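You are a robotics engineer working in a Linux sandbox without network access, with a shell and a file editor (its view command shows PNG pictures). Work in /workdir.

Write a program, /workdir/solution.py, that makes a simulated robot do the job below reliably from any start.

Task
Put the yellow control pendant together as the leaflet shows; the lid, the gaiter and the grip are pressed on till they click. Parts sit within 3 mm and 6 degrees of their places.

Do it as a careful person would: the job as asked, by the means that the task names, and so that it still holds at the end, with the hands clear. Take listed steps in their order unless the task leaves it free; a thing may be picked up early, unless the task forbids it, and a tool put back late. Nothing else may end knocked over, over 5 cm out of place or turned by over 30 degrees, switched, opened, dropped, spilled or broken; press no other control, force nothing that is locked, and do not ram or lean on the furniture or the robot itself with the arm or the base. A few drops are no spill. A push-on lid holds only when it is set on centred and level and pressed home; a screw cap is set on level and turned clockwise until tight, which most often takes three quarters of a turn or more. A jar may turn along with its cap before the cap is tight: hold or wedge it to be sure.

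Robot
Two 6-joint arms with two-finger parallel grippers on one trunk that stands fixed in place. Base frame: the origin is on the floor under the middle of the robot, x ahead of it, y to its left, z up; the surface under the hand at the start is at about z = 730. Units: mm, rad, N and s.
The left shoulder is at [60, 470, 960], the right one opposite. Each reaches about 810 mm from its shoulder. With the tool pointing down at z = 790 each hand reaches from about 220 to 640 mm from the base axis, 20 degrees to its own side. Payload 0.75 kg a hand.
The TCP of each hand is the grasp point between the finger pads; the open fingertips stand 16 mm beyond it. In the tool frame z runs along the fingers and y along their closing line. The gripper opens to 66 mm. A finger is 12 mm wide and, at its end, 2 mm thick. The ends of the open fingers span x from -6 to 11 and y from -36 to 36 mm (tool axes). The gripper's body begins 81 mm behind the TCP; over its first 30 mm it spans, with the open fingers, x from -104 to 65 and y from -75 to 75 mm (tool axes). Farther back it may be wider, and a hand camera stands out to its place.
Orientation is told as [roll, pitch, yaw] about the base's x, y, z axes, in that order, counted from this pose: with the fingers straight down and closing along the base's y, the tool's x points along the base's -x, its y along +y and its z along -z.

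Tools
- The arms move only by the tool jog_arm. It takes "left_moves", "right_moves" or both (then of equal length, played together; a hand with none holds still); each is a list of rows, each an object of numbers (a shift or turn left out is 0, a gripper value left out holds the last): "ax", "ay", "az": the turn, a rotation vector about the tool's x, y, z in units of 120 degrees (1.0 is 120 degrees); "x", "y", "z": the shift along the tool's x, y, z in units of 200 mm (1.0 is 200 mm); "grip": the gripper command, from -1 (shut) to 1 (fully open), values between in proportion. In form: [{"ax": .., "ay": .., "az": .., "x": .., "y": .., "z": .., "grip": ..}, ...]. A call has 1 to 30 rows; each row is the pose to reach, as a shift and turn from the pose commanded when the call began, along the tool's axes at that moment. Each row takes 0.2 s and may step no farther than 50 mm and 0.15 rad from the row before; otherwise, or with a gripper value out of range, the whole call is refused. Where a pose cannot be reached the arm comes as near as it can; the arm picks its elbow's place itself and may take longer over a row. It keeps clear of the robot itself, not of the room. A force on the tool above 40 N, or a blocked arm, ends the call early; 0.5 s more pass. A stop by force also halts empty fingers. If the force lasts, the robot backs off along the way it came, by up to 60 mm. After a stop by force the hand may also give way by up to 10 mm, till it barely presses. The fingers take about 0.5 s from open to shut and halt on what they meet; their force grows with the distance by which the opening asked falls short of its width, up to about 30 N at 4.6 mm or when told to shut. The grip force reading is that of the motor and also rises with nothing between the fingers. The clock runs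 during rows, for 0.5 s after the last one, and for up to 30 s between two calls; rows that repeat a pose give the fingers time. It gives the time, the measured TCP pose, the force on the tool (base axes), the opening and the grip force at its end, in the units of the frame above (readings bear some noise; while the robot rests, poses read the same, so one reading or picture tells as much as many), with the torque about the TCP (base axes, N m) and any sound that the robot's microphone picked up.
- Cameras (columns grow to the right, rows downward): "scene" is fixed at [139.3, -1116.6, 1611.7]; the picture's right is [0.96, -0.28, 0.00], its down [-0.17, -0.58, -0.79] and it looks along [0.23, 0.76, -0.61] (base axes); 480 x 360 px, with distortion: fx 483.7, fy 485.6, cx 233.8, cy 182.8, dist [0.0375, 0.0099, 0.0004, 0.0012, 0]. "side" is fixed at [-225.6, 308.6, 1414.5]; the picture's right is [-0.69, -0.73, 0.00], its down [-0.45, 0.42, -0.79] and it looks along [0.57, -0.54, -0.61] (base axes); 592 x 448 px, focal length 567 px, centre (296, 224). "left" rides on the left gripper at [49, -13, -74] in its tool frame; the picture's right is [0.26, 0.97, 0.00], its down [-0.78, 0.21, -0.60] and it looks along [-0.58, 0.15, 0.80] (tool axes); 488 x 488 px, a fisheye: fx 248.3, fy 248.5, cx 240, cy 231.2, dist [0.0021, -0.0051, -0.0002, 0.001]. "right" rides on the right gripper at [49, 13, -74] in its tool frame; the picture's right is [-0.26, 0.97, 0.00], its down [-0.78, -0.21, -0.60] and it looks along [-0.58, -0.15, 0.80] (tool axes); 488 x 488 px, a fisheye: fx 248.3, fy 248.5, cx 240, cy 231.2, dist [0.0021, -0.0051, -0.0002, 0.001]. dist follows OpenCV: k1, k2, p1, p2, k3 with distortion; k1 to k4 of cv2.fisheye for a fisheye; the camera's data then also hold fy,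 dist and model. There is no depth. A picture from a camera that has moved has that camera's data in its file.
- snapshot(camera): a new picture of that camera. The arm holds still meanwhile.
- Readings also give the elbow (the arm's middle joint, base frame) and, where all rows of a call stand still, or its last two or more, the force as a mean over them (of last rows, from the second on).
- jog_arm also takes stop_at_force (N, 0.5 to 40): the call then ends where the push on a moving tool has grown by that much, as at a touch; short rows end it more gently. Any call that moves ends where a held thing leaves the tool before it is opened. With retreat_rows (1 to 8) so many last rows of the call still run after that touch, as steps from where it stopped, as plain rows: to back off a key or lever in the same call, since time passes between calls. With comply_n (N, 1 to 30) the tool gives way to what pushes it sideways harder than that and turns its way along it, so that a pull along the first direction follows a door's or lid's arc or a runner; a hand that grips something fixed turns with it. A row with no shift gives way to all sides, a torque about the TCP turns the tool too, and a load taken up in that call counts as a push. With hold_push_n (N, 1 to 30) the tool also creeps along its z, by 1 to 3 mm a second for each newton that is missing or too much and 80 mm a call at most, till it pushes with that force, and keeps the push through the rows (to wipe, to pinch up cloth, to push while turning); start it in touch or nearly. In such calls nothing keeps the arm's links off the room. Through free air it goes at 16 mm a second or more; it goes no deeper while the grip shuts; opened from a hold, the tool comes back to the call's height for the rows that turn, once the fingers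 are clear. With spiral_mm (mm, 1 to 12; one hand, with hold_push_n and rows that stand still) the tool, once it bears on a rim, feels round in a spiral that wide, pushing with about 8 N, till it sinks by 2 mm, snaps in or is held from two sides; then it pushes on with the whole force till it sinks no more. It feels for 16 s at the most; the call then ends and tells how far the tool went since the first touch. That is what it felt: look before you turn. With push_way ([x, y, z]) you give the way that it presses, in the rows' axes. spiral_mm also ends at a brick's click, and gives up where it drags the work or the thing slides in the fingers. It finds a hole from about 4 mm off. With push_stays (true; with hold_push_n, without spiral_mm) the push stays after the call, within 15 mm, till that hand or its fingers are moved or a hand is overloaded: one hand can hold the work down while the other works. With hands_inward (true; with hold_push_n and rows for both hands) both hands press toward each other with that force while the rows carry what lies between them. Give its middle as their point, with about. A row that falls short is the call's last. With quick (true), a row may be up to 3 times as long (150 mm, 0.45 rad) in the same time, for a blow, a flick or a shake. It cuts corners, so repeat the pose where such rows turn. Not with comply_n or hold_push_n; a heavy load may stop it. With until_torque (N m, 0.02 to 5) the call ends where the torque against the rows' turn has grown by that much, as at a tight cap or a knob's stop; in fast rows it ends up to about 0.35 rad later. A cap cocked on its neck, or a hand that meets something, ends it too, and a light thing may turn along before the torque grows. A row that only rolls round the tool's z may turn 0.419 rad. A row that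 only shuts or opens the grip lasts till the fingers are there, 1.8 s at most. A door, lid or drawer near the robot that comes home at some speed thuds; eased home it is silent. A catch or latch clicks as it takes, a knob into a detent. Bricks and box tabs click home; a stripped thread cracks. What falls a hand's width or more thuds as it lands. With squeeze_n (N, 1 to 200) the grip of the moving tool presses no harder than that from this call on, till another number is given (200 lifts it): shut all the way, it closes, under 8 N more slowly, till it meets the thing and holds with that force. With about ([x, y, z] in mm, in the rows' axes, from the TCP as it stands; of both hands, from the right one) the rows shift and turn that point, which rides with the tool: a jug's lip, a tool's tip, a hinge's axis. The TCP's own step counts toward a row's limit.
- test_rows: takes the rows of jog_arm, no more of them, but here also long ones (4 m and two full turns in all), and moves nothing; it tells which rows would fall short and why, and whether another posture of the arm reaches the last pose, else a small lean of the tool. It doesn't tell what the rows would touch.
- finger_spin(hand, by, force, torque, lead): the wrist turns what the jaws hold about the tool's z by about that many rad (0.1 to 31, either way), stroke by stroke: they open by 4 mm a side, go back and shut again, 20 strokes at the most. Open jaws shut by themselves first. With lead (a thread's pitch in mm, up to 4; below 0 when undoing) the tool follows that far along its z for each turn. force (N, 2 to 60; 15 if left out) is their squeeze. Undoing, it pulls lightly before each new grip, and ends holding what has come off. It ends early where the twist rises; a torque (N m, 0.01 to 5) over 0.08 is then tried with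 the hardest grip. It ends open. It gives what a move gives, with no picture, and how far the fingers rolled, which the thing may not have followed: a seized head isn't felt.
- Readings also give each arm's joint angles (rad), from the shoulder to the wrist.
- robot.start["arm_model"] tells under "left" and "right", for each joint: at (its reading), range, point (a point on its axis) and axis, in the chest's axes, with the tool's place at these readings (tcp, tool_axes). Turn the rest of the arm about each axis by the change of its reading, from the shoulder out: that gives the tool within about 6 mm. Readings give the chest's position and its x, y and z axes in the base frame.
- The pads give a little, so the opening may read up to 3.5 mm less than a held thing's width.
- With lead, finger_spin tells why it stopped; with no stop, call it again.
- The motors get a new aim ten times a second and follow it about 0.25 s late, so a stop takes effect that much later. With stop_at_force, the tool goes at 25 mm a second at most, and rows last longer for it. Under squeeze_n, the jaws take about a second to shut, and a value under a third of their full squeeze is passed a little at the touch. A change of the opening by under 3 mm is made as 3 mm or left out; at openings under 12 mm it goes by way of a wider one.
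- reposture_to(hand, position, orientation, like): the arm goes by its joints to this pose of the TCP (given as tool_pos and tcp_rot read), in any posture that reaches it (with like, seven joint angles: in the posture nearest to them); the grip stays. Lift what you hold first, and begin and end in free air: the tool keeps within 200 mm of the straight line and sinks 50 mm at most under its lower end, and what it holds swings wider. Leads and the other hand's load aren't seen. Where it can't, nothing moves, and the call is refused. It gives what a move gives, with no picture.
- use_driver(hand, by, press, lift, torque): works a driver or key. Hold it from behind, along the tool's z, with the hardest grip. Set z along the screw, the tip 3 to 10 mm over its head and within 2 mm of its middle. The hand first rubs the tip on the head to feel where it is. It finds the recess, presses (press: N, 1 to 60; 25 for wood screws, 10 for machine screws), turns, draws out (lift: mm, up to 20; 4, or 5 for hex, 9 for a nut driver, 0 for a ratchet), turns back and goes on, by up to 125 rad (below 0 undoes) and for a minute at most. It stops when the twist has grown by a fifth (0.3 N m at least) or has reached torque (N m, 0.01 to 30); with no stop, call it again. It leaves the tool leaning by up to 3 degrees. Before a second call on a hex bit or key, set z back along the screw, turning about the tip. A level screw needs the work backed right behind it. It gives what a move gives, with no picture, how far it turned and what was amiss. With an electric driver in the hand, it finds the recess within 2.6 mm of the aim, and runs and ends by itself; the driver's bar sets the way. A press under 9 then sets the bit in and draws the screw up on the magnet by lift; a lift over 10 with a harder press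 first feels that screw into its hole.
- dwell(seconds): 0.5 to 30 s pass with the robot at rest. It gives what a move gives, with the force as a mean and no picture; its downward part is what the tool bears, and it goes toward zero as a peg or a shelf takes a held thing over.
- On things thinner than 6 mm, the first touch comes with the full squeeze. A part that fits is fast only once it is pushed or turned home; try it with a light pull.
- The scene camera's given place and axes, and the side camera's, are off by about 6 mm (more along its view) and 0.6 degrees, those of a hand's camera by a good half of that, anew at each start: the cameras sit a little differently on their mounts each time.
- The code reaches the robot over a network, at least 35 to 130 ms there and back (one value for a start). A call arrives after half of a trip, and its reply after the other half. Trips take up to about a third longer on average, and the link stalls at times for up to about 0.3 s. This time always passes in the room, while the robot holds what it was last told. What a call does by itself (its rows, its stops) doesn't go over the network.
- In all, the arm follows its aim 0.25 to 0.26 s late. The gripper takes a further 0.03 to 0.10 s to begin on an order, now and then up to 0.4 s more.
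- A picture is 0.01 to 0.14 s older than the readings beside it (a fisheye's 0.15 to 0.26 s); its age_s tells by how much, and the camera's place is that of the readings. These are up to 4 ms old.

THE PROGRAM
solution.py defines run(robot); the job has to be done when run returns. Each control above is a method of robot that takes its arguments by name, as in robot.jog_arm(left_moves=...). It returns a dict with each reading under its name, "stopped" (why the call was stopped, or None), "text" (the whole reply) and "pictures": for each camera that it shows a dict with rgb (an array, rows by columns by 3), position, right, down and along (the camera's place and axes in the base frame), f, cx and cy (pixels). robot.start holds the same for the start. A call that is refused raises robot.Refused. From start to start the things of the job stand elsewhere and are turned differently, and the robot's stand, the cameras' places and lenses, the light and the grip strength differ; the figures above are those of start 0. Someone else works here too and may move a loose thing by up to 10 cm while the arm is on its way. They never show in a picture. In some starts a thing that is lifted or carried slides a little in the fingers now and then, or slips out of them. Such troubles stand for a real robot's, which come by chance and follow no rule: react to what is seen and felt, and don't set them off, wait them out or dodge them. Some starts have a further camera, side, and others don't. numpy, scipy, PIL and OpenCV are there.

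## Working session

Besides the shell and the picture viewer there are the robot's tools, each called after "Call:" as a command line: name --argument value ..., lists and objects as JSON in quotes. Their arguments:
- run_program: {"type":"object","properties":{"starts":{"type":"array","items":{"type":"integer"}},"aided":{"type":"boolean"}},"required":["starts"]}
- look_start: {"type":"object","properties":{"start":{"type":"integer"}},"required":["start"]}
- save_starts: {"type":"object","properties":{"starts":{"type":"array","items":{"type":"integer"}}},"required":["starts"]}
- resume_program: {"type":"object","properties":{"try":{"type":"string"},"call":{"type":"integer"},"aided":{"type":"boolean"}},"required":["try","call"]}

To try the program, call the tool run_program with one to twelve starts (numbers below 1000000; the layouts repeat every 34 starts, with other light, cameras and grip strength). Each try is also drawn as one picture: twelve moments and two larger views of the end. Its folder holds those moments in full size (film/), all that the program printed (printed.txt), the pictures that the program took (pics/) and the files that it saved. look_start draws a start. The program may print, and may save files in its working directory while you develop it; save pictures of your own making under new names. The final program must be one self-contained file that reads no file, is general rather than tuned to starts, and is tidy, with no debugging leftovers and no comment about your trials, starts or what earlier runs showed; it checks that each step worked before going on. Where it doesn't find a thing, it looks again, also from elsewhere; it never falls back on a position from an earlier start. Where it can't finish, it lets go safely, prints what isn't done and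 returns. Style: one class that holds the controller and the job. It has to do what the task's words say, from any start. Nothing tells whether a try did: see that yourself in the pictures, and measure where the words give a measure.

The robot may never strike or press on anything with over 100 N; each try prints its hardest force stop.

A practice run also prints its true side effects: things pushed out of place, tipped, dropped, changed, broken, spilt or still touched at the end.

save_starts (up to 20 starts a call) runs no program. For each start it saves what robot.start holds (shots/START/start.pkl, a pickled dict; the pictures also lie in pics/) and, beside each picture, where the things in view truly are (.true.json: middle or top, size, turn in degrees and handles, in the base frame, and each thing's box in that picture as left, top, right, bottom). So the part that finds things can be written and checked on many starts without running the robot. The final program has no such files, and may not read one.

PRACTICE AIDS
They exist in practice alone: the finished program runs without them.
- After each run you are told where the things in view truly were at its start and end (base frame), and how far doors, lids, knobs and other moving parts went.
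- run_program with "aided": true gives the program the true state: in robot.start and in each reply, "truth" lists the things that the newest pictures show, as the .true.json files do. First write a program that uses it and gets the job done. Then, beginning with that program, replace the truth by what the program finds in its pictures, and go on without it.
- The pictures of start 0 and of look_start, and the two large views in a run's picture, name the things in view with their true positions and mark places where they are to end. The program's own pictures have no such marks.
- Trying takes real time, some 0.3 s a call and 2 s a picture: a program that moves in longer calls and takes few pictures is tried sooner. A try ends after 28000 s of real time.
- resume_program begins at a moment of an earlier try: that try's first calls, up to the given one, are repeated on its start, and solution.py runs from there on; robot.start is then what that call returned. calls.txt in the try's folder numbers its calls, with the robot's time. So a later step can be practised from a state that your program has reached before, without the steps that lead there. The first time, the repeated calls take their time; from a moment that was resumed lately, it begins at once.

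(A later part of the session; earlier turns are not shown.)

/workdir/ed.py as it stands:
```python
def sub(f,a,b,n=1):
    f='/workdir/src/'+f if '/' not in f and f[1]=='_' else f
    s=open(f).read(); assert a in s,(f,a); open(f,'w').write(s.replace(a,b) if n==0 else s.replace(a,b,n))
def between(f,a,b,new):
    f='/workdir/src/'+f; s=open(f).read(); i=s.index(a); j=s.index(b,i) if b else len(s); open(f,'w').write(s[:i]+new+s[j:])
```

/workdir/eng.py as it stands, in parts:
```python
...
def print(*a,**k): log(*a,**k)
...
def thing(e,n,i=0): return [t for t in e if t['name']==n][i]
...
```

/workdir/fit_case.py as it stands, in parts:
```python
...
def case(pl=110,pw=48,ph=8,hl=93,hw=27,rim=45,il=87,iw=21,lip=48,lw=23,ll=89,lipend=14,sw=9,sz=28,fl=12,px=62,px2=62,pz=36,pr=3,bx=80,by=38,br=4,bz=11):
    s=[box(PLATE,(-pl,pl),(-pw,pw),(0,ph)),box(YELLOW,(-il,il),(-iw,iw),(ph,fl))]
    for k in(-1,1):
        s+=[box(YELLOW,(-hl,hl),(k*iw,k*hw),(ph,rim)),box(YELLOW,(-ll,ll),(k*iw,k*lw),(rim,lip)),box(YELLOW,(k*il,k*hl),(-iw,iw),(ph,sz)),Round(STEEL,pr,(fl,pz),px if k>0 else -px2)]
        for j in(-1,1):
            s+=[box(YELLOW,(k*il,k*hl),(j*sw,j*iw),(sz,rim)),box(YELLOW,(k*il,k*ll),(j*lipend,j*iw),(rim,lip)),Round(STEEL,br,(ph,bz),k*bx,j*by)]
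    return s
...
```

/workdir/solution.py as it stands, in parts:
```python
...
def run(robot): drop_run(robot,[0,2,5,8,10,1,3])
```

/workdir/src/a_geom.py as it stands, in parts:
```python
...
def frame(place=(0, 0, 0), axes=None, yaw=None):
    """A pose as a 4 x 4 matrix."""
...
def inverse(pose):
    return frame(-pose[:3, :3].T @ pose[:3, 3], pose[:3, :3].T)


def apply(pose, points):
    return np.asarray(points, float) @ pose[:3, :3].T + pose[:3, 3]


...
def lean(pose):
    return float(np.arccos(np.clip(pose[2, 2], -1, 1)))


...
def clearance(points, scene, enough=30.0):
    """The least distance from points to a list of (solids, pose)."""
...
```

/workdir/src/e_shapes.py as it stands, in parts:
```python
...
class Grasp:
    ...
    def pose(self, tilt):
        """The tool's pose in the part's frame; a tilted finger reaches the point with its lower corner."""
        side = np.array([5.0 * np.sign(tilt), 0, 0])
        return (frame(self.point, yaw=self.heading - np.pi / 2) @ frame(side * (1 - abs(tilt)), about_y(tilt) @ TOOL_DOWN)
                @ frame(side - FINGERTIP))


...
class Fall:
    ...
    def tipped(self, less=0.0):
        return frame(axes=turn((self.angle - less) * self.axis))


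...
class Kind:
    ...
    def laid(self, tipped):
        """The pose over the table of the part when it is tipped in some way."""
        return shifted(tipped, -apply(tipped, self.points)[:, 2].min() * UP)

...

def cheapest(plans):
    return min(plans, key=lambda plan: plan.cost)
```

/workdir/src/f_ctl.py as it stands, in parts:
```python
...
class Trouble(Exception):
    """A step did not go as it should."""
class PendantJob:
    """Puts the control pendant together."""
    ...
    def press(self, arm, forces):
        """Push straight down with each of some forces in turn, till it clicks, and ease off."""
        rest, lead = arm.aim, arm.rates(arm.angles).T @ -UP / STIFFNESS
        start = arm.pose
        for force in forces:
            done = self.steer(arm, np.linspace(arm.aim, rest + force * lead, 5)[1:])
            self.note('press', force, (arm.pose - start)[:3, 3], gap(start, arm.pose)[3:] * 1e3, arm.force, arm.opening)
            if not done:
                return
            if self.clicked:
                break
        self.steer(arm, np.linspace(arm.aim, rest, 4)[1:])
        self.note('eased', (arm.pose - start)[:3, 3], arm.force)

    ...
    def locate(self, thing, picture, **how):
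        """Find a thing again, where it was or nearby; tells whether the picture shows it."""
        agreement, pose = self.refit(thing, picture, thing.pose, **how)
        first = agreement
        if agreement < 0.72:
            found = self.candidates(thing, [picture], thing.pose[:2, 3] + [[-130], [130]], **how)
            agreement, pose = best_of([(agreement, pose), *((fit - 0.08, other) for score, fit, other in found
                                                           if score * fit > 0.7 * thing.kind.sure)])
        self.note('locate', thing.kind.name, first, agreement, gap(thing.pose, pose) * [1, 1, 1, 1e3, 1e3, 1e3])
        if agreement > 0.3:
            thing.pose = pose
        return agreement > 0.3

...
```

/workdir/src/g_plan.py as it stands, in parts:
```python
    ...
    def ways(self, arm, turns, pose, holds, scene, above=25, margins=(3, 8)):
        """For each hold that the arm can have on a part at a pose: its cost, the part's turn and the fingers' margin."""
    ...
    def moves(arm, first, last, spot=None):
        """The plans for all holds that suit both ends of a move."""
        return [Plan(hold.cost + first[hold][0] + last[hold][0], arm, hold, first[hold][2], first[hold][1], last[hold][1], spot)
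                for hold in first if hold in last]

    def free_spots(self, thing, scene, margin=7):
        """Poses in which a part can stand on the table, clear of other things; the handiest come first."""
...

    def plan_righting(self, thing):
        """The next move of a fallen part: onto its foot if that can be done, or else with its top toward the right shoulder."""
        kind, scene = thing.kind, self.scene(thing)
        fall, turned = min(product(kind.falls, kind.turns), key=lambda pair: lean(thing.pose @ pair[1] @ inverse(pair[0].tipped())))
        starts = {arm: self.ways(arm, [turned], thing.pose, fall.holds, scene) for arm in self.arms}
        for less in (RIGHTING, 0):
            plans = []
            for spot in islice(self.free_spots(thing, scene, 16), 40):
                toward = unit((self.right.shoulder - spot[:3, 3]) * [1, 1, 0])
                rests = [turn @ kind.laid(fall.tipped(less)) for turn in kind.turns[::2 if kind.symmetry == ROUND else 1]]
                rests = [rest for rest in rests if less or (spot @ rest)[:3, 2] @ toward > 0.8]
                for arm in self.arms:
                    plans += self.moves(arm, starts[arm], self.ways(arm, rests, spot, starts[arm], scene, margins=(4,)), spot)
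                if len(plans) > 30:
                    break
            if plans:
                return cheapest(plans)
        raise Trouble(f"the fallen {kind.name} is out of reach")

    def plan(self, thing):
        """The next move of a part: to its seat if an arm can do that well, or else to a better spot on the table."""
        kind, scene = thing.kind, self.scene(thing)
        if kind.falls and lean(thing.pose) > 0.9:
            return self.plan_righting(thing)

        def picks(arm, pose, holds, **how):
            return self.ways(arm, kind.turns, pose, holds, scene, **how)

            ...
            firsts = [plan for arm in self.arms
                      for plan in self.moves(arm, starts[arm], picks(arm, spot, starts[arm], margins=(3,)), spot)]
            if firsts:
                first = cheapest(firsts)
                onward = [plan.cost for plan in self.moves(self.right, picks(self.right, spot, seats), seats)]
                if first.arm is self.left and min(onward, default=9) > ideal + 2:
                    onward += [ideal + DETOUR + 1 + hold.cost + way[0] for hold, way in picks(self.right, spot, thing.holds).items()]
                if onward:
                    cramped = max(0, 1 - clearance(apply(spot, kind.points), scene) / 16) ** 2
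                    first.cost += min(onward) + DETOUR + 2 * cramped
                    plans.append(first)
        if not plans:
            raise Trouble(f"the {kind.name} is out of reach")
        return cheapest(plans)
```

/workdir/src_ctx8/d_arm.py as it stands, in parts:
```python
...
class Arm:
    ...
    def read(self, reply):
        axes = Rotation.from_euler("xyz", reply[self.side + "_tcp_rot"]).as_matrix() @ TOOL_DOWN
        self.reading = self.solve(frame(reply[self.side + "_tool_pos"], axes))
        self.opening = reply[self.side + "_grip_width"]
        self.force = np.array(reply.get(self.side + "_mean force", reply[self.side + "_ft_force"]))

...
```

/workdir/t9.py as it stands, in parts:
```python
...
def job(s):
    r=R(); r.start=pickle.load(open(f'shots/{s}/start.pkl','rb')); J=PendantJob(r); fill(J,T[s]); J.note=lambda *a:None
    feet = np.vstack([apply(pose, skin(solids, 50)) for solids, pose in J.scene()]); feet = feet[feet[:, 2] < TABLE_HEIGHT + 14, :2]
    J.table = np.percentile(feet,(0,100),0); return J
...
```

```bash
cd /workdir && cat eng.py droptest.py t20.py lg.sh rs.sh dev_solution.py solution.py
```

```text
import glob,time
_src=''.join(open(_f).read() for _f in sorted(glob.glob('/workdir/src/*.py')))
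import os,linecache
_fn='/workdir/_all.py'; linecache.cache[_fn]=(len(_src),None,_src.splitlines(True),_fn)
exec(compile(_src,_fn,'exec'))
np.set_printoptions(precision=2,suppress=True,linewidth=200)
def _fmt(a):
    if isinstance(a,(float,np.floating)): return '%.3g'%a if abs(a)<10 else '%.1f'%a
    return str(a)
import builtins
LOG=[None]
def tolog():
    LOG[0]=open('log.txt','w',buffering=1)
def log(*a,**k): builtins.print(*a,file=LOG[0],**k)
def print(*a,**k): log(*a,**k)
PendantJob.note=lambda self,*a: log('[%s]'%getattr(self,'reply',{}).get('time',0),*map(_fmt,a))
import dv,pickle
def wrap(angle, period=2*np.pi): return (angle+period/2)%period-period/2
def levelled(pose): return frame(pose[:3,3],yaw=heading(pose))
def draw(pic,items,s=2,scene=(),gam=0.8,box=None):
    im=np.clip(255*(dv.up(pic.rgb,s).clip(0,255)/255.)**gam,0,255).astype(np.uint8)
    for k,(sol,T) in enumerate(items):
        o=Outline(pic,sol,T,[x for j,x in enumerate(items) if j!=k]+list(scene))
        if not len(o.points): continue
        o.search(T,1.5); m=o.misses(T)
        for u,mm,w in zip(o.pixels,m,o.quality):
            cv2.circle(im,(int(round(((u[0]+.5)*s-.5)*8)),int(round(((u[1]+.5)*s-.5)*8))),7,(0,255,0) if abs(mm)<0.8 and w>0.3 else (255,0,255),-1,cv2.LINE_AA,3)
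    if box is not None: im=im[box[1]*s:box[3]*s,box[0]*s:box[2]*s]
    return im[::-1,::-1] if pic.fisheye else im
def tpose(t): return frame([t['centre'][0],t['centre'][1],t['foot_top_z'][0]],yaw=np.radians(t['yaw']))
def thing(e,n,i=0): return [t for t in e if t['name']==n][i]
def simple_mask(pic):
    d=(pic.rgb.max(2)<62).astype(np.uint8)
    d=cv2.morphologyEx(d,cv2.MORPH_OPEN,np.ones((5,5)))
    n,l=cv2.connectedComponents(d); m=(l==l[2,2])|(l==l[485,2])|(l==l[485,485])|(l==l[2,485])
    return cv2.dilate(m.astype(np.uint8),np.ones((5,5)))
def multifit(model,par,free,views,rounds=(4,3,2,1.5,1.5),spread=(5,5,5,.1,.1,.1),verbose=True):
    """views: list of [pic,pose,scene]; fits the poses and the model's free dims."""
    par=dict(par)
    for reach in rounds:
        sol=model(**par); H=np.zeros((len(free),)*2); g=np.zeros(len(free)); ag=[]
        for v in views:
            pic,T,scene=v[:3]
            T,a,inf=fit_shape(pic,sol,T,spread,scene,reaches=(reach,)); v[1]=T; ag.append(a)
            if not free: continue
            o=Outline(pic,sol,T,scene)
            if len(o.points)<8: continue
            o.search(T,reach); m=o.misses(T)
            w=o.weight/(1+(m/max(.5,reach/4))**2)**2
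            J=np.stack([(o.misses(T@step(n))-m)/n.sum() for n in np.diag([.02]*3+[2e-4]*3)],1)
            eye=apply(inverse(T),pic.pose[:3,3]); K=[]
            from scipy.spatial import cKDTree
            def allp(sl):
                out=[]
                for s0,s1 in zip(sol,sl):
                    e=s1.edges(eye,0.1); out+= [x[0] for x in e]
                return np.vstack(out)
            P0=allp(sol); t0=cKDTree(P0); q0=P0[t0.query(o.points)[1]]
            def pr(P): return np.sum(pic.project(apply(T,P))*o.across,1)
            for f in free:
                p2=dict(par); p2[f]+=0.25; P1=allp(model(**p2)); q1=P1[cKDTree(P1).query(q0)[1]]
                K.append((pr(q1)-pr(q0))/0.25)
            K=np.array(K).T; K[np.abs(K)<0.15]=0
            A=J.T@(w[:,None]*J)+np.diag(np.array(spread,float)**-2.)*.8; B=J.T@(w[:,None]*K)
            H+=K.T@(w[:,None]*K)-B.T@np.linalg.solve(A,B); g+=K.T@(w*m)-B.T@np.linalg.solve(A,J.T@(w*m))
        if free:
            d=-np.linalg.solve(H+np.eye(len(free))*1,g); sd=np.sqrt(np.diag(np.linalg.inv(H+np.eye(len(free))*1)))
            for f,x in zip(free,d): par[f]+=float(np.clip(x,-1.5,1.5))
        if verbose: print(reach,'agree %.2f'%np.mean(ag),{f:round(par[f],2) for f in free})
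    if free and verbose: print('sd',dict(zip(free,sd.round(2).tolist())))
    return par
def aspic(d):
    p=Picture.__new__(Picture); p.__dict__=dict(d); p.rgb=p.rgb.astype(np.float32); return p
def gam(im,g=.75,top=255.): return np.clip(255*(np.clip(im,0,255)/top)**g,0,255).astype(np.uint8)
def crop(p,P,half,size=300,img=None,s=1):
    u=p.project(np.array(P,float)); r=max(8,half*p.focal[0]/norm(P-p.pose[:3,3]))
    k=size/(2*r); M=np.array([[-k,0,size/2+k*u[0]],[0,-k,size/2+k*u[1]]])
    return cv2.warpAffine(gam(p.rgb),M,(size,size),flags=cv2.INTER_CUBIC),M
def show(p,items,P,half,size=300,scene=()):
    im,M=crop(p,P,half,size)
    for k,(sol,T) in enumerate(items):
        o=Outline(p,sol,T,[x for j,x in enumerate(items) if j!=k]+list(scene),spacing=2)
        if not len(o.points): continue
        o.search(T,1.5); m=o.misses(T)
        for u,mm,w in zip(o.pixels@M[:,:2].T+M[:,2],m,o.quality):
            cv2.circle(im,(int(u[0]*8),int(u[1]*8)),8,(0,255,0) if abs(mm)<0.8 and w>0.3 else (255,0,255),-1,cv2.LINE_AA,3)
    return im
NAMES={'slot grommet':GROMMET,'damper ring':DAMPER,'joystick board':BOARD,'rubber keypad':KEYPAD,'lid gasket':GASKET,'pendant lid':LID,'stick gaiter':GAITER,'clamp collar':COLLAR,'stick grip':GRIP,'pendant case':CASE,'wooden board rest':REST,'pendant leaflet':LEAFLET}
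def fill(J,tr):
    for t in tr:
        if t['name'] in NAMES:
            for th in J.things:
                if th.kind is NAMES[t['name']] and th.pose is None: th.pose=tpose(t); break
class Spy:
    """counts calls, prints sounds, stops and truth changes"""
    def __init__(s,robot,n=0): s.robot=robot; s.start=robot.start; s.Refused=robot.Refused; s.n=n; s.pics=0; s.last={}; s.truth=robot.start.get('truth')
    def __getattr__(s,name):
        f=getattr(s.robot,name)
        def g(**k):
            s.n+=1; r=f(**k)
            if r.get('stopped'): print('   STOP',s.n,r['stopped'])
            for l in r.get('text','').splitlines():
                if re.search('sound|click|thud|heard|microph',l,re.I): print('   SOUND',s.n,l[:200])
            for h in ('left','right'):
                w=r.get(h+'_grip_width')
                if w is not None and name=='jog_arm' and 'grip' not in (k.get(h+'_moves') or [{}])[0] and abs(w-s.last.get(h,w))>.3: print('   WIDTH',s.n,h,s.last[h],'->',w,r[h+'_grasp_force'],'t',r['time'])
                if w is not None: s.last[h]=w
            if name=='snapshot':
                s.pics+=1
                if r.get('truth'): s.truth=r['truth']
            return r
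        return g
import re
def true_seats(J,names=None):
    tr=J.robot.truth
    if not tr: return
    try: J.robot.case=tpose(thing(tr,'pendant case'))
    except Exception: pass
    for t in tr:
        if t['name'] in NAMES and NAMES[t['name']].grasps and (names is None or NAMES[t['name']] in names):
            print('   TRUE',t['name'],apply(inverse(J.robot.case),t['centre']),'yaw',wrap(t['yaw']-np.degrees(heading(J.robot.case)),360),'tilt',t['tilt'],t['foot_top_z'])
def checkpoint(J,name):
    r=J.robot; J.robot=None
    for t in J.things: t.kind=t.kind.name
    pickle.dump((J,r.n),open(f'ck_{name}.pkl','wb')); KINDS={k.name:k for k in NAMES.values()}
    for t in J.things: t.kind=KINDS[t.kind]
    J.robot=r; print('CHECKPOINT',name,'call',r.n)
def restore(robot,f):
    J,n=pickle.load(open(f,'rb')); KINDS={k.name:k for k in NAMES.values()}
    for t in J.things: t.kind=KINDS[t.kind]
    J.robot=Spy(robot,n); return J
_fit=fit_shape; _count=[0]
def overlays(on=True):
    def fit(picture,solids,guess,spread,scene=(),*a,**k):
        r=_fit(picture,solids,guess,spread,scene,*a,**k)
        if picture.fisheye:
            P=apply(r[0],np.mean([s.middle for s in solids],0)); half=max(22,1.15*max(norm(apply(r[0],s.middle)-P)+s.radius*.8 for s in solids))
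            im=show(picture,[(solids,r[0])],P,min(half,norm(P-picture.pose[:3,3])*.85),330,scene); _count[0]+=1
            cv2.putText(im,'%d: %.2f'%(_count[0],r[1]),(4,16),0,.5,(255,255,255),1); dv.save('f%03d.jpg'%_count[0],im); print('  fit#%d'%_count[0],end=' ')
        return r
    globals()['fit_shape']=fit if on else _fit

def axes(az,tilt,yaw): return about_z(az)@about_y(-tilt)@about_z(yaw-az)@TOOL_DOWN

def versus(J,th,pose=None):
    """truth beside an estimate (pose given) or in the case's frame"""
    tr=getattr(J.robot,'known',None)
    if not tr: return ''
    c=[t for k,t in tr.items() if NAMES.get(t['name']) is th.kind]
    if not c: return 'no truth'
    if pose is not None:
        P=apply(pose,[0,0,th.kind.height/2]); t=min(c,key=lambda t:norm(P-t['centre']))
        return 'err %s yaw %.0f tilt %d/%d'%(np.round(P-t['centre']),wrap(np.degrees(heading(pose))-t['yaw'],360/th.kind.symmetry if th.kind is not CASE else 360),np.degrees(lean(pose)),t['tilt'])
    C=[t for t in tr.values() if t['name']=='pendant case']
    if not C: return 'no case'
    C=tpose(C[0]); G=(inverse(J.case.pose)@th.goal)[:3,3]+[0,0,th.kind.height/2]
    t=min(c,key=lambda t:norm(apply(inverse(C),t['centre'])-G))
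    return 'TRUE %s yaw %.0f tilt %d at %s'%(np.round(apply(inverse(C),t['centre'])-G,1),wrap(t['yaw']-np.degrees(heading(C)),360/th.kind.symmetry),t['tilt'],t['centre'])
PendantJob.versus=versus
class Spy2(Spy):
    def __init__(s,robot,n=0):
        Spy.__init__(s,robot,n); s.known={}; s.learn(robot.start.get('truth'))
    def learn(s,tr):
        used=set()
        for t in sorted(tr or [],key=lambda t:min([norm(np.subtract(t['centre'],u['centre'])) for u in s.known.values() if u['name']==t['name']] or [0])):
            if t['name'] not in NAMES: continue
            keys=[k for k,u in s.known.items() if u['name']==t['name'] and k not in used]
            k=min(keys,key=lambda k:norm(np.subtract(t['centre'],s.known[k]['centre'])),default=None)
            twin=t['name'] in('slot grommet','damper ring') and sum(u['name']==t['name'] for u in s.known.values())<2
            if k is None or twin and norm(np.subtract(t['centre'],s.known[k]['centre']))>3: k=len(s.known)
            else:
                u=s.known[k]; J=getattr(s,'job',None); held=J and any(a.load and NAMES[t['name']] is a.load.thing.kind for a in J.arms)
                if not held and (norm(np.subtract(t['centre'],u['centre']))>2.5 or abs(t['tilt']-u['tilt'])>3): print('   MOVED',t['name'],u['centre'],u['yaw'],u['tilt'],'->',t['centre'],t['yaw'],t['tilt'])
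            s.known[k]=t; used.add(k)
    def __getattr__(s,name):
        if name in('job','known'): raise AttributeError(name)
        g=Spy.__getattr__(s,name)
        def h(**k):
            r=g(**k)
            if name=='snapshot':
                s.learn(r.get('truth')); print('   pic',s.pics,'call',s.n)
            return r
        return h
def checkpoint(J,name):
    r=J.robot; J.robot=None; reply=J.reply; J.reply={'time':reply['time']}; T=set(J.things+J.parts)
    for t in T: t.kind=t.kind.name
    pickle.dump((J,r.n,r.known),open(f'ck_{name}.pkl','wb')); KINDS={k.name:k for k in NAMES.values()}
    for t in T: t.kind=KINDS[t.kind]
    J.robot=r; J.reply=reply; print('CHECKPOINT',name,'call',r.n)
def restore(robot,f):
    J,n,known=pickle.load(open(f,'rb')); KINDS={k.name:k for k in NAMES.values()}
    for t in set(J.things+J.parts):
        t.lost_at=np.array([300,-30,730.]) if t.__dict__.get('lost_at') is None else t.lost_at; t.__dict__.setdefault('misses',0); t.kind=KINDS[t.kind]; t.holds=Thing(t.kind).holds
        if t is not J.case: t.solids=list(t.kind.solids)
    J.robot=Spy2(robot,n); J.robot.known=known; J.robot.job=J; return J
def dev_run(robot,resume=None,stop=99):
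    import traceback
    tolog()
    if resume: J=restore(robot,resume); J.get_ready=lambda:None
    else: J=PendantJob(Spy2(robot)); J.robot.job=J
    cls=PendantJob; fit=cls.fit; look=cls.look; K=[0]
    def fit2(s,th):
        if th not in s.things: return
        i=s.parts.index(th); g=s.__dict__.pop('get_ready',None); checkpoint(s,i)
        if i>=stop: raise Trouble('dev stop')
        print('=====',i,th.kind.name,'cpu %.0f'%time.process_time()); return fit(s,th)
    def look2(s,arm):
        p=look(s,arm); K[0]+=1
        d=dict(p.__dict__); d['rgb']=cv2.imencode('.png',p.rgb.astype(np.uint8))[1]; d['hidden']=np.packbits(p.hidden)
        pickle.dump(dict(pic=d,tool=arm.pose,side=arm.side,opening=arm.opening,load=arm.load and (arm.load.thing.kind.name,arm.load.pose),
             things=[(t.kind.name,t.pose) for t in s.things],placed=[(t.kind.name,t.goal) for t in s.parts if t not in s.things],truth=list(s.robot.known.values())),open('p%03d.pkl'%s.robot.pics,'wb'))
        return p
    cls.fit=fit2; cls.look=look2
    try: J.run()
    except Exception: print(traceback.format_exc()); builtins.print('CRASH',traceback.format_exc()[-300:])
    L=open('log.txt').read().splitlines()
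    builtins.print('\n'.join(l.split(' TRUE')[0][:100].replace('TROUBLE ','') for l in L if re.search('TROUBLE|Stopped|put together|withdrawing',l))[:420],'cpu %.0f'%time.process_time())
def loadp(run,i):
    d=sorted(glob.glob(f'/workdir/runs/{run}*'))[-1]; D=pickle.load(open(f'{d}/p{i:03d}.pkl','rb')); q=D['pic']
    q['rgb']=cv2.imdecode(q['rgb'],1); q['hidden']=np.unpackbits(q['hidden']).reshape(488,488); D['pic']=aspic(q); return D
KINDS={k.name:k for k in NAMES.values()}
from eng import *
import eng
def drop_run(robot,order,over_case=0.3):
    def run(J):
        J.get_ready(); rng=np.random.default_rng(int(abs(J.case.pose[0,3]*1000))%9999)
        checkpoint(J,'ready')
        for i in order:
            th=J.parts[i]; print('=====',i,th.kind.name,'cpu %.0f'%time.process_time())
            try:
                for arm in J.arms:
                    if arm.load: J.put_down(arm)
                plan=J.reach_for(th); J.take(th,plan); arm=plan.arm
                if arm is J.right and rng.random()<over_case: P=apply(J.case.pose,[rng.uniform(-80,80),rng.uniform(-12,12),rng.uniform(65,110)]); tilt=0.15
                else:
                    sp=list(islice(J.free_spots(th,J.scene(),25),25)); P=sp[rng.integers(len(sp))][:3,3]+[0,0,rng.uniform(40,70)]; tilt=0.75
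                for _ in range(200):
                    Rr=turn(about_z(rng.uniform(0,6.3))[:,0]*tilt*rng.uniform(.85,1.2))@about_z(rng.uniform(0,6.3))
                    tool=frame(P,Rr)@inverse(arm.load.pose)
                    if arm.spare(tool)>10 and arm.room(arm.solve(tool))>.05 and J.room_at(arm,tool,J.scene())>12 and apply(tool,HAND_POINTS)[:,2].min()>750 and tool[2,2]<-.5: break
                else: tool=shifted(arm.pose,30*UP)
                J.travel(arm,tool); arm.load=None; J.grip(arm,OPEN); J.grip(arm,OPEN); th.lose(arm.pose); J.note('DROPPED',P)
                for k in range(5):
                    try:
                        for arm in J.arms:
                            if arm.load: J.put_down(arm)
                        if th.pose is None: J.recover(th)
                        J.note('STATE',th.kind.name,np.degrees(lean(th.pose)),th.pose[:3,3],J.versus(th,th.pose))
                        if lean(th.pose)<0.1 and th.pose[2,3]<733: J.note('RESULT ok',th.kind.name,k); break
                        plan=J.reach_for(th)
                        if plan.spot is None:
                            for sp in islice(J.free_spots(th,J.scene(th),15),60):
                                w=J.ways(plan.arm,th.kind.turns,sp,[plan.hold],J.scene(th))
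                                if w: plan.spot=sp; plan.last_turn=w[plan.hold][1]; break
                        J.take(th,plan); J.set_aside(plan.arm,plan.spot@plan.last_turn)
                    except Trouble as t:
                        J.note('TROUBLE',t,J.versus(th))
                        if 'found' in str(t) or 'reach' in str(t): break
            except Trouble as t: J.note('TROUBLE (setup)',t)
        J.withdraw()
    PendantJob.run=run
    dev_run(robot)
# righting planner check offline
from t9 import *
rng=np.random.default_rng(1)
for s in map(int,sys.argv[1:]):
    J=job(s); out=[]
    for i in (0,2,4,5,8,10):
        p=J.parts[i]; old=p.pose; o=p.kind.name[-5:]
        fall=p.kind.falls[rng.integers(len(p.kind.falls))]
        pos=old[:3,3]*[1,1,0]+[0,0,730] if i!=4 else list(islice(J.free_spots(p,J.scene(p),40),1))[0][:3,3]
        p.pose=frame(pos,yaw=rng.uniform(0,6.3))@p.kind.laid(fall.tipped()); t0=time.time()
        try:
            for k in range(3):
                pl=J.plan(p); tl=p.pose@pl.first_turn@pl.hold.pose; p.pose=pl.spot@pl.last_turn
                o+=' %s%.1f %d/%d>%d'%(pl.arm.side[0],pl.cost,np.degrees(lean(tl@frame(axes=TOOL_DOWN))),np.degrees(lean(p.pose@pl.hold.pose@frame(axes=TOOL_DOWN))),np.degrees(lean(p.pose)))
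                if lean(p.pose)<.9: break
        except Trouble as e: o+=' XXX'
        out.append(o+' %.0fs'%(time.time()-t0)); p.pose=old
    print(s,' | '.join(out),flush=True)
#!/bin/bash
# lg.sh RUNGLOB FROM TO : log of parts FROM..TO
f=$(ls -d runs/$1* | tail -1)/log.txt
awk -v a=$2 -v b=${3:-$2} '/^=====/{k=$2} k!="" && k>=a && k<=b' $f | grep -v -E "^   pic|CHECKPOINT" | sed -E 's/ +/ /g; s/\[ /[/g; s/Grasp\(point=//; s/heading=//; s/, cost.*seats=[A-Za-z]*\)//; s/([0-9]\.[0-9])[0-9]+/\1/g' | cut -c1-150
#!/bin/bash
# rs.sh RUN N [STOP] : dev solution that resumes at checkpoint N of RUN
printf "import sys; sys.path.insert(0,'/workdir')\nfrom eng import *\ndef run(robot): dev_run(robot,'/workdir/runs/$1/ck_$2.pkl',${3:-99})\n" > /workdir/solution.py
grep "CHECKPOINT $2 " /workdir/runs/$1/log.txt
import sys; sys.path.insert(0,'/workdir')
from eng import *
def run(robot): dev_run(robot)
import sys; sys.path.insert(0,'/workdir')
from droptest import *
def run(robot): drop_run(robot,[0,2,5,8,10,1,3])
```

```bash
cd /workdir && cat t9.py; head -c 1500 t21.py; echo ------; head -c 1500 t22.py; ls runs | tail -20; ls -la --time-style=full-iso src t2*.py | tail -20
```

```text
from eng import *
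import time,sys
T=pickle.load(open('truth_all.pkl','rb'))
class R: pass
def job(s):
    r=R(); r.start=pickle.load(open(f'shots/{s}/start.pkl','rb')); J=PendantJob(r); fill(J,T[s]); J.note=lambda *a:None
    feet = np.vstack([apply(pose, skin(solids, 50)) for solids, pose in J.scene()]); feet = feet[feet[:, 2] < TABLE_HEIGHT + 14, :2]
    J.table = np.percentile(feet,(0,100),0); return J
if __name__=='__main__':
  for s in (map(int,sys.argv[1:]) if sys.argv[1:] else range(34)):
    J=job(s); out=[]; t0=time.time()
    for p in J.parts:
        o=p.kind.name[-4:]
        try:
            for k in range(3):
                pl=J.plan(p); o+=' %s%s%.1f/%d'%(pl.arm.side[0],'w%d,%d:'%(pl.hold.grasp.width,pl.hold.grasp.point[0]) if p.kind is GASKET or not pl.hold.grasp.seats else '',pl.cost,round(np.degrees(lean(pl.hold.pose@frame(axes=TOOL_DOWN)))))
                if not k: c0=pl.cost
                if pl.spot is None: break
                p.pose=pl.spot; o+='>(%d,%d,%d)'%(*pl.spot[:2,3],np.degrees(heading(pl.spot)))
            if k>1 or pl.cost>1.5 or k and c0>2.5: out.append(o)
        except Trouble as e: out.append(o+' XXX '+str(e)[:10])
        p.pose=p.goal
    print(s,'%.0fs'%(time.time()-t0),' | '.join(out),flush=True)
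from eng import *
for i in (58,59,61):
    D=loadp('023',i); p=D['pic']; T=D['tool']@D['load'][1]
    for L in (93,98,104,112):
      out=[]
      for W in (12.6,13.4):
        s=W/27; k=L/93
        sol=walls(BLUE,(L,W),(89.2*k,23.2*s),(1,3.2))
        prior=information_in(D['load'][1],(1.5,.3,.7,.01,.04,.02),FINGERTIP)
        q,a,_=fit_shape(p,sol,T,prior,(),(12,8,5,3,1.5)); out.append('W%.1f %.2f %s'%(W,a,gap(T,q)*[1,1,1,1e3,1e3,1e3]))
      print(i,L,*out)
------
from eng import *
import sys
# views of the gaiter from low angles
c=[]
for run in ['033_start113','033_start114','033_start116','033_start117','033_start112']:
    n=len(glob.glob(f'runs/{run}/p*.pkl'))
    for i in range(15,n+1):
        D=pickle.load(open(f'runs/{run}/p{i:03d}.pkl','rb'))
        T=[T for k,T in D['things'] if k=='gaiter']
        if not T or T[0] is None: continue
        v=D['pic']['pose'][:3,3]-apply(T[0],[0,0,25]); el=np.degrees(np.arcsin(v[2]/norm(v)))
        ang=np.degrees(np.arccos(-unit(v)@D['pic']['pose'][:3,2]))
        if norm(v)<150 and ang<45: c.append((el,norm(v),run,i,T[0]))
c.sort(key=lambda x:x[0]+x[1]/4); ims=[]
for el,d,run,i,T in c[:12]:
    p=loadp(run,i)['pic']; P=apply(T,[0,0,18])
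    if not p.shows(p.project(apply(T,GAITER.points))).mean()>.9: continue
    T2,ag,_=fit_shape(p,GAITER.solids,T,ON_TABLE,reaches=NEAR)
    im,M=crop(p,P,28,345); im=gam(im,.8,150)
    o=Outline(p,GAITER.solids,T2)
    for u in o.pixels@M[:,:2].T+M[:,2]: cv2.circle(im,(int(u[0]),int(u[1])),1,(0,255,0),-1)
    cv2.putText(im,'%.0f %.0f %.2f'%(el,d,ag),(4,16),0,.5,(255,0,0),1); ims.append(im)
dv.save('v/a.png',dv.tile(ims[:4],4))
031_start106
031_start107
031_start108
031_start109
031_start110
031_start111
032_start106
033_start112
033_start113
033_start114
033_start115
033_start116
033_start117
034_start113
035_start118
035_start119
035_start120
035_start121
035_start122
035_start123
-rw-r--r-- 1 agent agent  764 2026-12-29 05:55:32.925301173 +0000 t2.py
-rw-r--r-- 1 agent agent  985 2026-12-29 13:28:56.671969855 +0000 t20.py
-rw-r--r-- 1 agent agent  466 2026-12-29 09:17:09.993055724 +0000 t21.py
-rw-r--r-- 1 agent agent 1167 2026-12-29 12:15:59.842725137 +0000 t22.py

src:
total 128
drwxr-xr-x  2 agent agent  4096 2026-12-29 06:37:54.913789024 +0000 .
drwxr-xr-x 14 agent agent  4096 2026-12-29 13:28:56.664156020 +0000 ..
-rw-r--r--  1 agent agent 12588 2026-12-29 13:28:35.020773029 +0000 a_geom.py
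-rw-r--r--  1 agent agent  1371 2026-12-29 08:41:05.527333849 +0000 b_pal.py
-rw-r--r--  1 agent agent 15379 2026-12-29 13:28:35.019153038 +0000 c_vision.py
-rw-r--r--  1 agent agent  5619 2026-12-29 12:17:35.534987340 +0000 d_arm.py
-rw-r--r--  1 agent agent 12432 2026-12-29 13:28:35.020825719 +0000 e_shapes.py
-rw-r--r--  1 agent agent 28811 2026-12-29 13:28:35.020324049 +0000 f_ctl.py
-rw-r--r--  1 agent agent  6675 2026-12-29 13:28:35.020694609 +0000 g_plan.py
-rw-r--r--  1 agent agent 16576 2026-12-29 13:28:35.021492440 +0000 h_job.py
```

```bash
cd /workdir && cp -r src src_ctx9 && python - <<'E'
from ed import *
between('src/g_plan.py','    def plan_righting(self, thing):','    def plan(self, thing):','''    def plan_righting(self, thing):
        """The next move of a fallen part: onto its foot if that can be done, or else to lie where it can."""
        kind, scene = thing.kind, self.scene(thing)
        fall, turned = min(product(kind.falls, kind.turns), key=lambda pair: lean(thing.pose @ pair[1] @ inverse(pair[0].tipped())))
        spots = list(islice(self.free_spots(thing, scene, 10), 60))

        def tippings(pose, less, places):
            starts = {arm: self.ways(arm, [turned], pose, fall.holds, scene) for arm in self.arms}
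            rests, plans = [turn @ kind.laid(fall.tipped(less)) for turn in kind.turns[::kind.symmetry // 12 or 1]], []
            for spot, rest, arm in product(places, rests, self.arms):
                for plan in self.moves(arm, starts[arm], self.ways(arm, [rest], spot, starts[arm], scene, margins=(4,)), spot):
                    plan.cost += (np.arccos(-(rest @ plan.hold.pose)[2, 2]) / 0.6) ** 2 + cramped(spot, kind, scene)
                    plans.append(plan)
                if len(plans) > 150:
                    break
            return sorted(plans, key=lambda plan: plan.cost)

        for plan in tippings(thing.pose, RIGHTING, spots):
            return plan
        for spot in spots:
            for plan in {plan.last_turn.tobytes(): plan for plan in tippings(thing.pose, 0, [spot])[::-1]}.values():
                onward = tippings(spot @ plan.last_turn @ inverse(turned), RIGHTING, spots[:8])
                if onward and onward[0].cost < 6:
                    return plan
        raise Trouble(f"the fallen {kind.name} is out of reach")

''')
sub('src/g_plan.py','''                    cramped = max(0, 1 - clearance(apply(spot, kind.points), scene) / 16) ** 2
                    first.cost += min(onward) + DETOUR + 2 * cramped
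''','''                    first.cost += min(onward) + DETOUR + cramped(spot, kind, scene)
''')
sub('src/e_shapes.py','''def cheapest(plans):
    return min(plans, key=lambda plan: plan.cost)
''','''def cheapest(plans):
    return min(plans, key=lambda plan: plan.cost)


def cramped(spot, kind, scene):
    """The cost of standing a part close to other things."""
    return 2 * max(0, 1 - clearance(apply(spot, kind.points), scene) / 16) ** 2
''')
E
sed -n '/def plan_righting/,/def plan(/p' src/g_plan.py | tail -5; (timeout 550 python t20.py 0 2 3 > o0.txt 2>&1 &) ; timeout 550 python t20.py 5 20 9 > o1.txt 2>&1; sleep 5; cat o0.txt o1.txt
```

```text
            if plans:
                return cheapest(plans)
        raise Trouble(f"the fallen {kind.name} is out of reach")

    def plan(self, thing):
0 ommet r0.2 25/46>18 1s |  ring r0.1 25/46>18 1s | board XXX 2s | eypad r-0.4 0/0>102 r-0.1 18/52>30 1s | aiter r-0.0 18/52>43 1s | grip r1.5 36/36>18 0s
2 ommet XXX 0s |  ring XXX 0s | board r0.2 19/52>29 1s | eypad r-0.1 18/52>30 0s | aiter r-0.0 18/52>43 0s | grip r0.2 19/52>18 0s
3 ommet XXX 1s |  ring XXX 0s | board XXX 2s | eypad r-0.0 18/52>30 1s | aiter r-0.4 10/10>115 r-0.5 0/0>115 l1.5 18/52>43 2s | grip r1.3 36/36>18 1s
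5 ommet l0.8 30/31>90 r-0.5 0/0>90 r0.3 18/52>18 2s |  ring l1.2 36/36>90 r-0.5 0/0>90 r0.5 25/46>18 3s | board l0.2 25/46>29 1s | eypad r-0.5 0/0>102 r-0.1 18/52>30 1s | aiter r0.0 18/52>43 1s | grip r-0.5 0/0>90 r0.1 18/52>18 1s
20 ommet r0.4 30/41>18 0s |  ring XXX 0s | board r0.8 31/41>29 1s | eypad r0.0 18/52>30 0s | aiter r-0.0 18/52>43 0s | grip r0.0 19/52>18 0s
9 ommet l0.2 26/46>18 0s |  ring r0.4 25/46>18 1s | board XXX 2s | eypad r0.3 25/45>30 0s | aiter r1.3 25/45>43 1s | grip r-0.5 0/0>90 r0.1 18/52>18 1sTraceback (most recent call last):
  File "<stdin>", line 2, in <module>
  File "/workdir/ed.py", line 5, in between
    f='/workdir/src/'+f; s=open(f).read(); i=s.index(a); j=s.index(b,i) if b else len(s); open(f,'w').write(s[:i]+new+s[j:])
                           ~~~~^^^
FileNotFoundError: [Errno 2] No such file or directory: '/workdir/src/src/g_plan.py'
```

```bash
cd /workdir && cat ed.py && python - <<'E'
from ed import *
between('g_plan.py','    def plan_righting(self, thing):','    def plan(self, thing):','''    def plan_righting(self, thing):
        """The next move of a fallen part: onto its foot if that can be done, or else to lie where it can."""
        kind, scene = thing.kind, self.scene(thing)
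        fall, turned = min(product(kind.falls, kind.turns), key=lambda pair: lean(thing.pose @ pair[1] @ inverse(pair[0].tipped())))
        spots = list(islice(self.free_spots(thing, scene, 10), 60))

        def tippings(pose, less, places):
            starts = {arm: self.ways(arm, [turned], pose, fall.holds, scene) for arm in self.arms}
            rests, plans = [turn @ kind.laid(fall.tipped(less)) for turn in kind.turns[::kind.symmetry // 12 or 1]], []
            for spot, rest, arm in product(places, rests, self.arms):
                for plan in self.moves(arm, starts[arm], self.ways(arm, [rest], spot, starts[arm], scene, margins=(4,)), spot):
                    plan.cost += (np.arccos(-(rest @ plan.hold.pose)[2, 2]) / 0.6) ** 2 + cramped(spot @ rest, kind, scene)
                    plans.append(plan)
                if len(plans) > 150:
                    break
            return sorted(plans, key=lambda plan: plan.cost)

        for plan in tippings(thing.pose, RIGHTING, spots):
            return plan
        for spot in spots:
            for plan in {plan.last_turn.tobytes(): plan for plan in tippings(thing.pose, 0, [spot])[::-1]}.values():
                onward = tippings(spot @ plan.last_turn @ inverse(turned), RIGHTING, spots[:8])
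                if onward and onward[0].cost < 6:
                    return plan
        raise Trouble(f"the fallen {kind.name} is out of reach")

''')
sub('g_plan.py','''                    cramped = max(0, 1 - clearance(apply(spot, kind.points), scene) / 16) ** 2
                    first.cost += min(onward) + DETOUR + 2 * cramped
''','''                    first.cost += min(onward) + DETOUR + cramped(spot, kind, scene)
''')
sub('e_shapes.py','''def cheapest(plans):
    return min(plans, key=lambda plan: plan.cost)
''','''def cheapest(plans):
    return min(plans, key=lambda plan: plan.cost)


def cramped(spot, kind, scene):
    """The cost of standing a part close to other things."""
    return 2 * max(0, 1 - clearance(apply(spot, kind.points), scene) / 16) ** 2
''')
E
cat > t23.py <<'E'
from t9 import *
rng=np.random.default_rng(1)
for s in (2,3):
    J=job(s)
    for i in (0,2):
        p=J.parts[i]; old=p.pose; k=p.kind; scene=J.scene(p)
        for yaw in np.arange(0,6.2,.8):
            fall=k.falls[0]; p.pose=frame(old[:3,3]*[1,1,0]+[0,0,730],yaw=yaw)@k.laid(fall.tipped())
            f,turned=min(product(k.falls,k.turns),key=lambda pair: lean(p.pose@pair[1]@inverse(pair[0].tipped())))
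            print(s,k.name,old[:2,3],round(yaw,1),[len(J.ways(a,[turned],p.pose,f.holds,scene)) for a in J.arms],round(clearance(apply(p.pose,k.points),scene),1))
        p.pose=old
E
python t23.py
```

```text
def sub(f,a,b,n=1):
    f='/workdir/src/'+f if '/' not in f and f[1]=='_' else f
    s=open(f).read(); assert a in s,(f,a); open(f,'w').write(s.replace(a,b) if n==0 else s.replace(a,b,n))
def between(f,a,b,new):
    f='/workdir/src/'+f; s=open(f).read(); i=s.index(a); j=s.index(b,i) if b else len(s); open(f,'w').write(s[:i]+new+s[j:])
2 slot grommet [612. -73.] 0.0 [0, 0] 30.0
2 slot grommet [612. -73.] 0.8 [0, 0] 30.0
2 slot grommet [612. -73.] 1.6 [0, 0] 30.0
2 slot grommet [612. -73.] 2.4 [0, 0] 30.0
2 slot grommet [612. -73.] 3.2 [0, 0] 30.0
2 slot grommet [612. -73.] 4.0 [0, 0] 25.8
2 slot grommet [612. -73.] 4.8 [2, 0] 25.8
2 slot grommet [612. -73.] 5.6 [2, 0] 27.1
2 damper ring [ 651. -321.] 0.0 [0, 0] 30.0
2 damper ring [ 651. -321.] 0.8 [10, 0] 30.0
2 damper ring [ 651. -321.] 1.6 [10, 0] 30.0
2 damper ring [ 651. -321.] 2.4 [12, 0] 30.0
2 damper ring [ 651. -321.] 3.2 [0, 0] 30.0
2 damper ring [ 651. -321.] 4.0 [8, 0] 30.0
2 damper ring [ 651. -321.] 4.8 [7, 0] 30.0
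2 damper ring [ 651. -321.] 5.6 [12, 0] 30.0
3 slot grommet [232. -75.] 0.0 [0, 0] 30.0
3 slot grommet [232. -75.] 0.8 [9, 0] 30.0
3 slot grommet [232. -75.] 1.6 [11, 3] 30.0
3 slot grommet [232. -75.] 2.4 [11, 12] 30.0
3 slot grommet [232. -75.] 3.2 [0, 0] 30.0
3 slot grommet [232. -75.] 4.0 [9, 0] 30.0
3 slot grommet [232. -75.] 4.8 [11, 4] 30.0
3 slot grommet [232. -75.] 5.6 [4, 8] 30.0
3 damper ring [ 543. -108.] 0.0 [5, 0] 30.0
3 damper ring [ 543. -108.] 0.8 [0, 0] 30.0
3 damper ring [ 543. -108.] 1.6 [8, 0] 30.0
3 damper ring [ 543. -108.] 2.4 [9, 0] 30.0
3 damper ring [ 543. -108.] 3.2 [5, 0] 30.0
3 damper ring [ 543. -108.] 4.0 [3, 0] 30.0
3 damper ring [ 543. -108.] 4.8 [6, 0] 30.0
3 damper ring [ 543. -108.] 5.6 [10, 0] 30.0
```

```bash
cd /workdir && (timeout 550 python t20.py 0 2 3 > o0.txt 2>&1 &) ; timeout 550 python t20.py 5 20 9 > o1.txt 2>&1; sleep 8; cat o0.txt o1.txt
```

```text
0 ommet r2.0 25/46>18 1s |  ring r1.7 36/36>18 1s | board XXX 1s | eypad r-0.4 0/0>102 r2.6 18/52>30 1s | aiter r1.8 31/41>43 0s | grip r2.6 36/36>18 0s
2 ommet XXX 0s |  ring XXX 0s | board r1.7 36/36>29 1s | eypad r2.1 25/45>30 0s | aiter r1.8 31/41>43 0s | grip r2.6 19/52>18 0s
3 ommet XXX 4s |  ring XXX 0s | board XXX 1s | eypad r1.9 25/45>30 1s | aiter r-0.4 0/0>115 l2.0 31/41>43 2s | grip r2.4 36/36>18 1s
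5 ommet r2.0 30/30>90 l2.0 25/46>18 1s |  ring l2.6 30/30>90 r1.9 41/31>18 1s | board l1.7 36/36>29 1s | eypad r-0.5 0/0>102 r1.9 41/30>30 1s | aiter r1.7 36/35>43 1s | grip r-0.5 0/0>90 r1.9 41/31>18 1s
20 ommet r1.7 36/36>18 1s |  ring XXX 0s | board r2.2 31/41>29 1s | eypad r2.1 25/45>30 1s | aiter r1.9 25/45>43 0s | grip r1.7 36/36>18 1s
9 ommet l1.7 36/36>18 1s |  ring r1.7 36/36>18 1s | board XXX 1s | eypad r1.7 36/36>30 1s | aiter r3.1 25/45>43 1s | grip r-0.5 0/0>90 r1.9 25/46>18 2s
```

```bash
cd /workdir && cat > build.py <<'E'
# build.py : src/*.py -> final.py without the dev notes
import ast,glob,re,sys
src=''.join(open(f).read() for f in sorted(glob.glob('/workdir/src/*.py')))
out=[]
for l in src.splitlines():
    s=l.strip()
    if s.startswith('self.note(') or s.endswith('# dev'): continue
    out.append(l)
HEAD='''"""Puts the yellow control pendant together with two soft arms and their hand cameras.

The arms first learn their own errors from views of the case. Each part is then found by its colours and its edges, picked up,
seen again in the fingers, eased into its seat by feel, pressed home if it is one that clicks, and checked in a picture.
"""
'''
txt=HEAD+'\n'.join(out)+'\n\n\ndef run(robot):\n    PendantJob(robot).run()\n'
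ast.parse(txt); assert 'self.note' not in txt and 'versus' not in txt
open('/workdir/final.py','w').write(txt)
tree=ast.parse(txt)
names=[n.id for n in ast.walk(tree) if isinstance(n,ast.Name) and isinstance(n.ctx,ast.Load)]+[n.attr for n in ast.walk(tree) if isinstance(n,ast.Attribute) and isinstance(n.ctx,ast.Load)]
used=set(names)
for n in ast.walk(tree):
    if isinstance(n,(ast.FunctionDef,ast.ClassDef)) and n.name not in used and not n.name.startswith('__') and n.name!='run': print('unused def',n.name)
    if isinstance(n,ast.FunctionDef):
        loads={m.id for m in ast.walk(n) if isinstance(m,ast.Name) and isinstance(m.ctx,ast.Load)}
        for m in ast.walk(n):
            if isinstance(m,ast.Name) and isinstance(m.ctx,ast.Store) and m.id not in loads and m.id!='_': print('unused local',n.name,m.id)
        for a in n.args.args:
            if a.arg not in loads and a.arg!='self': print('unused arg',n.name,a.arg)
    if isinstance(n,ast.Attribute) and isinstance(n.ctx,ast.Store) and n.attr not in used: print('unused attr',n.attr)
    if isinstance(n,(ast.Import,ast.ImportFrom)):
        for a in n.names:
            if (a.asname or a.name) not in used: print('unused import',a.name)
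for n in tree.body:
    if isinstance(n,ast.Assign):
        for m in ast.walk(n):
            if isinstance(m,ast.Name) and isinstance(m.ctx,ast.Store) and m.id not in used: print('unused const',m.id)
L=txt.splitlines(); print(len(L),'lines; >130:',sum(len(l)>130 for l in L),'>140:',[i+1 for i,l in enumerate(L) if len(l)>140])
E
python - <<'E'
from ed import *
sub('f_ctl.py',"        start = arm.pose\n        for force","        start = arm.pose  # dev\n        for force")
sub('f_ctl.py',"        first = agreement\n","        first = agreement  # dev\n")
E
python build.py; cat solution.py
```

```text
unused arg outer_edges eye
unused local travel room
unused local find_fingers agreement
1874 lines; >130: 14 >140: [918]
import sys; sys.path.insert(0,'/workdir')
from droptest import *
def run(robot): drop_run(robot,[0,2,5,8,10,1,3])
```

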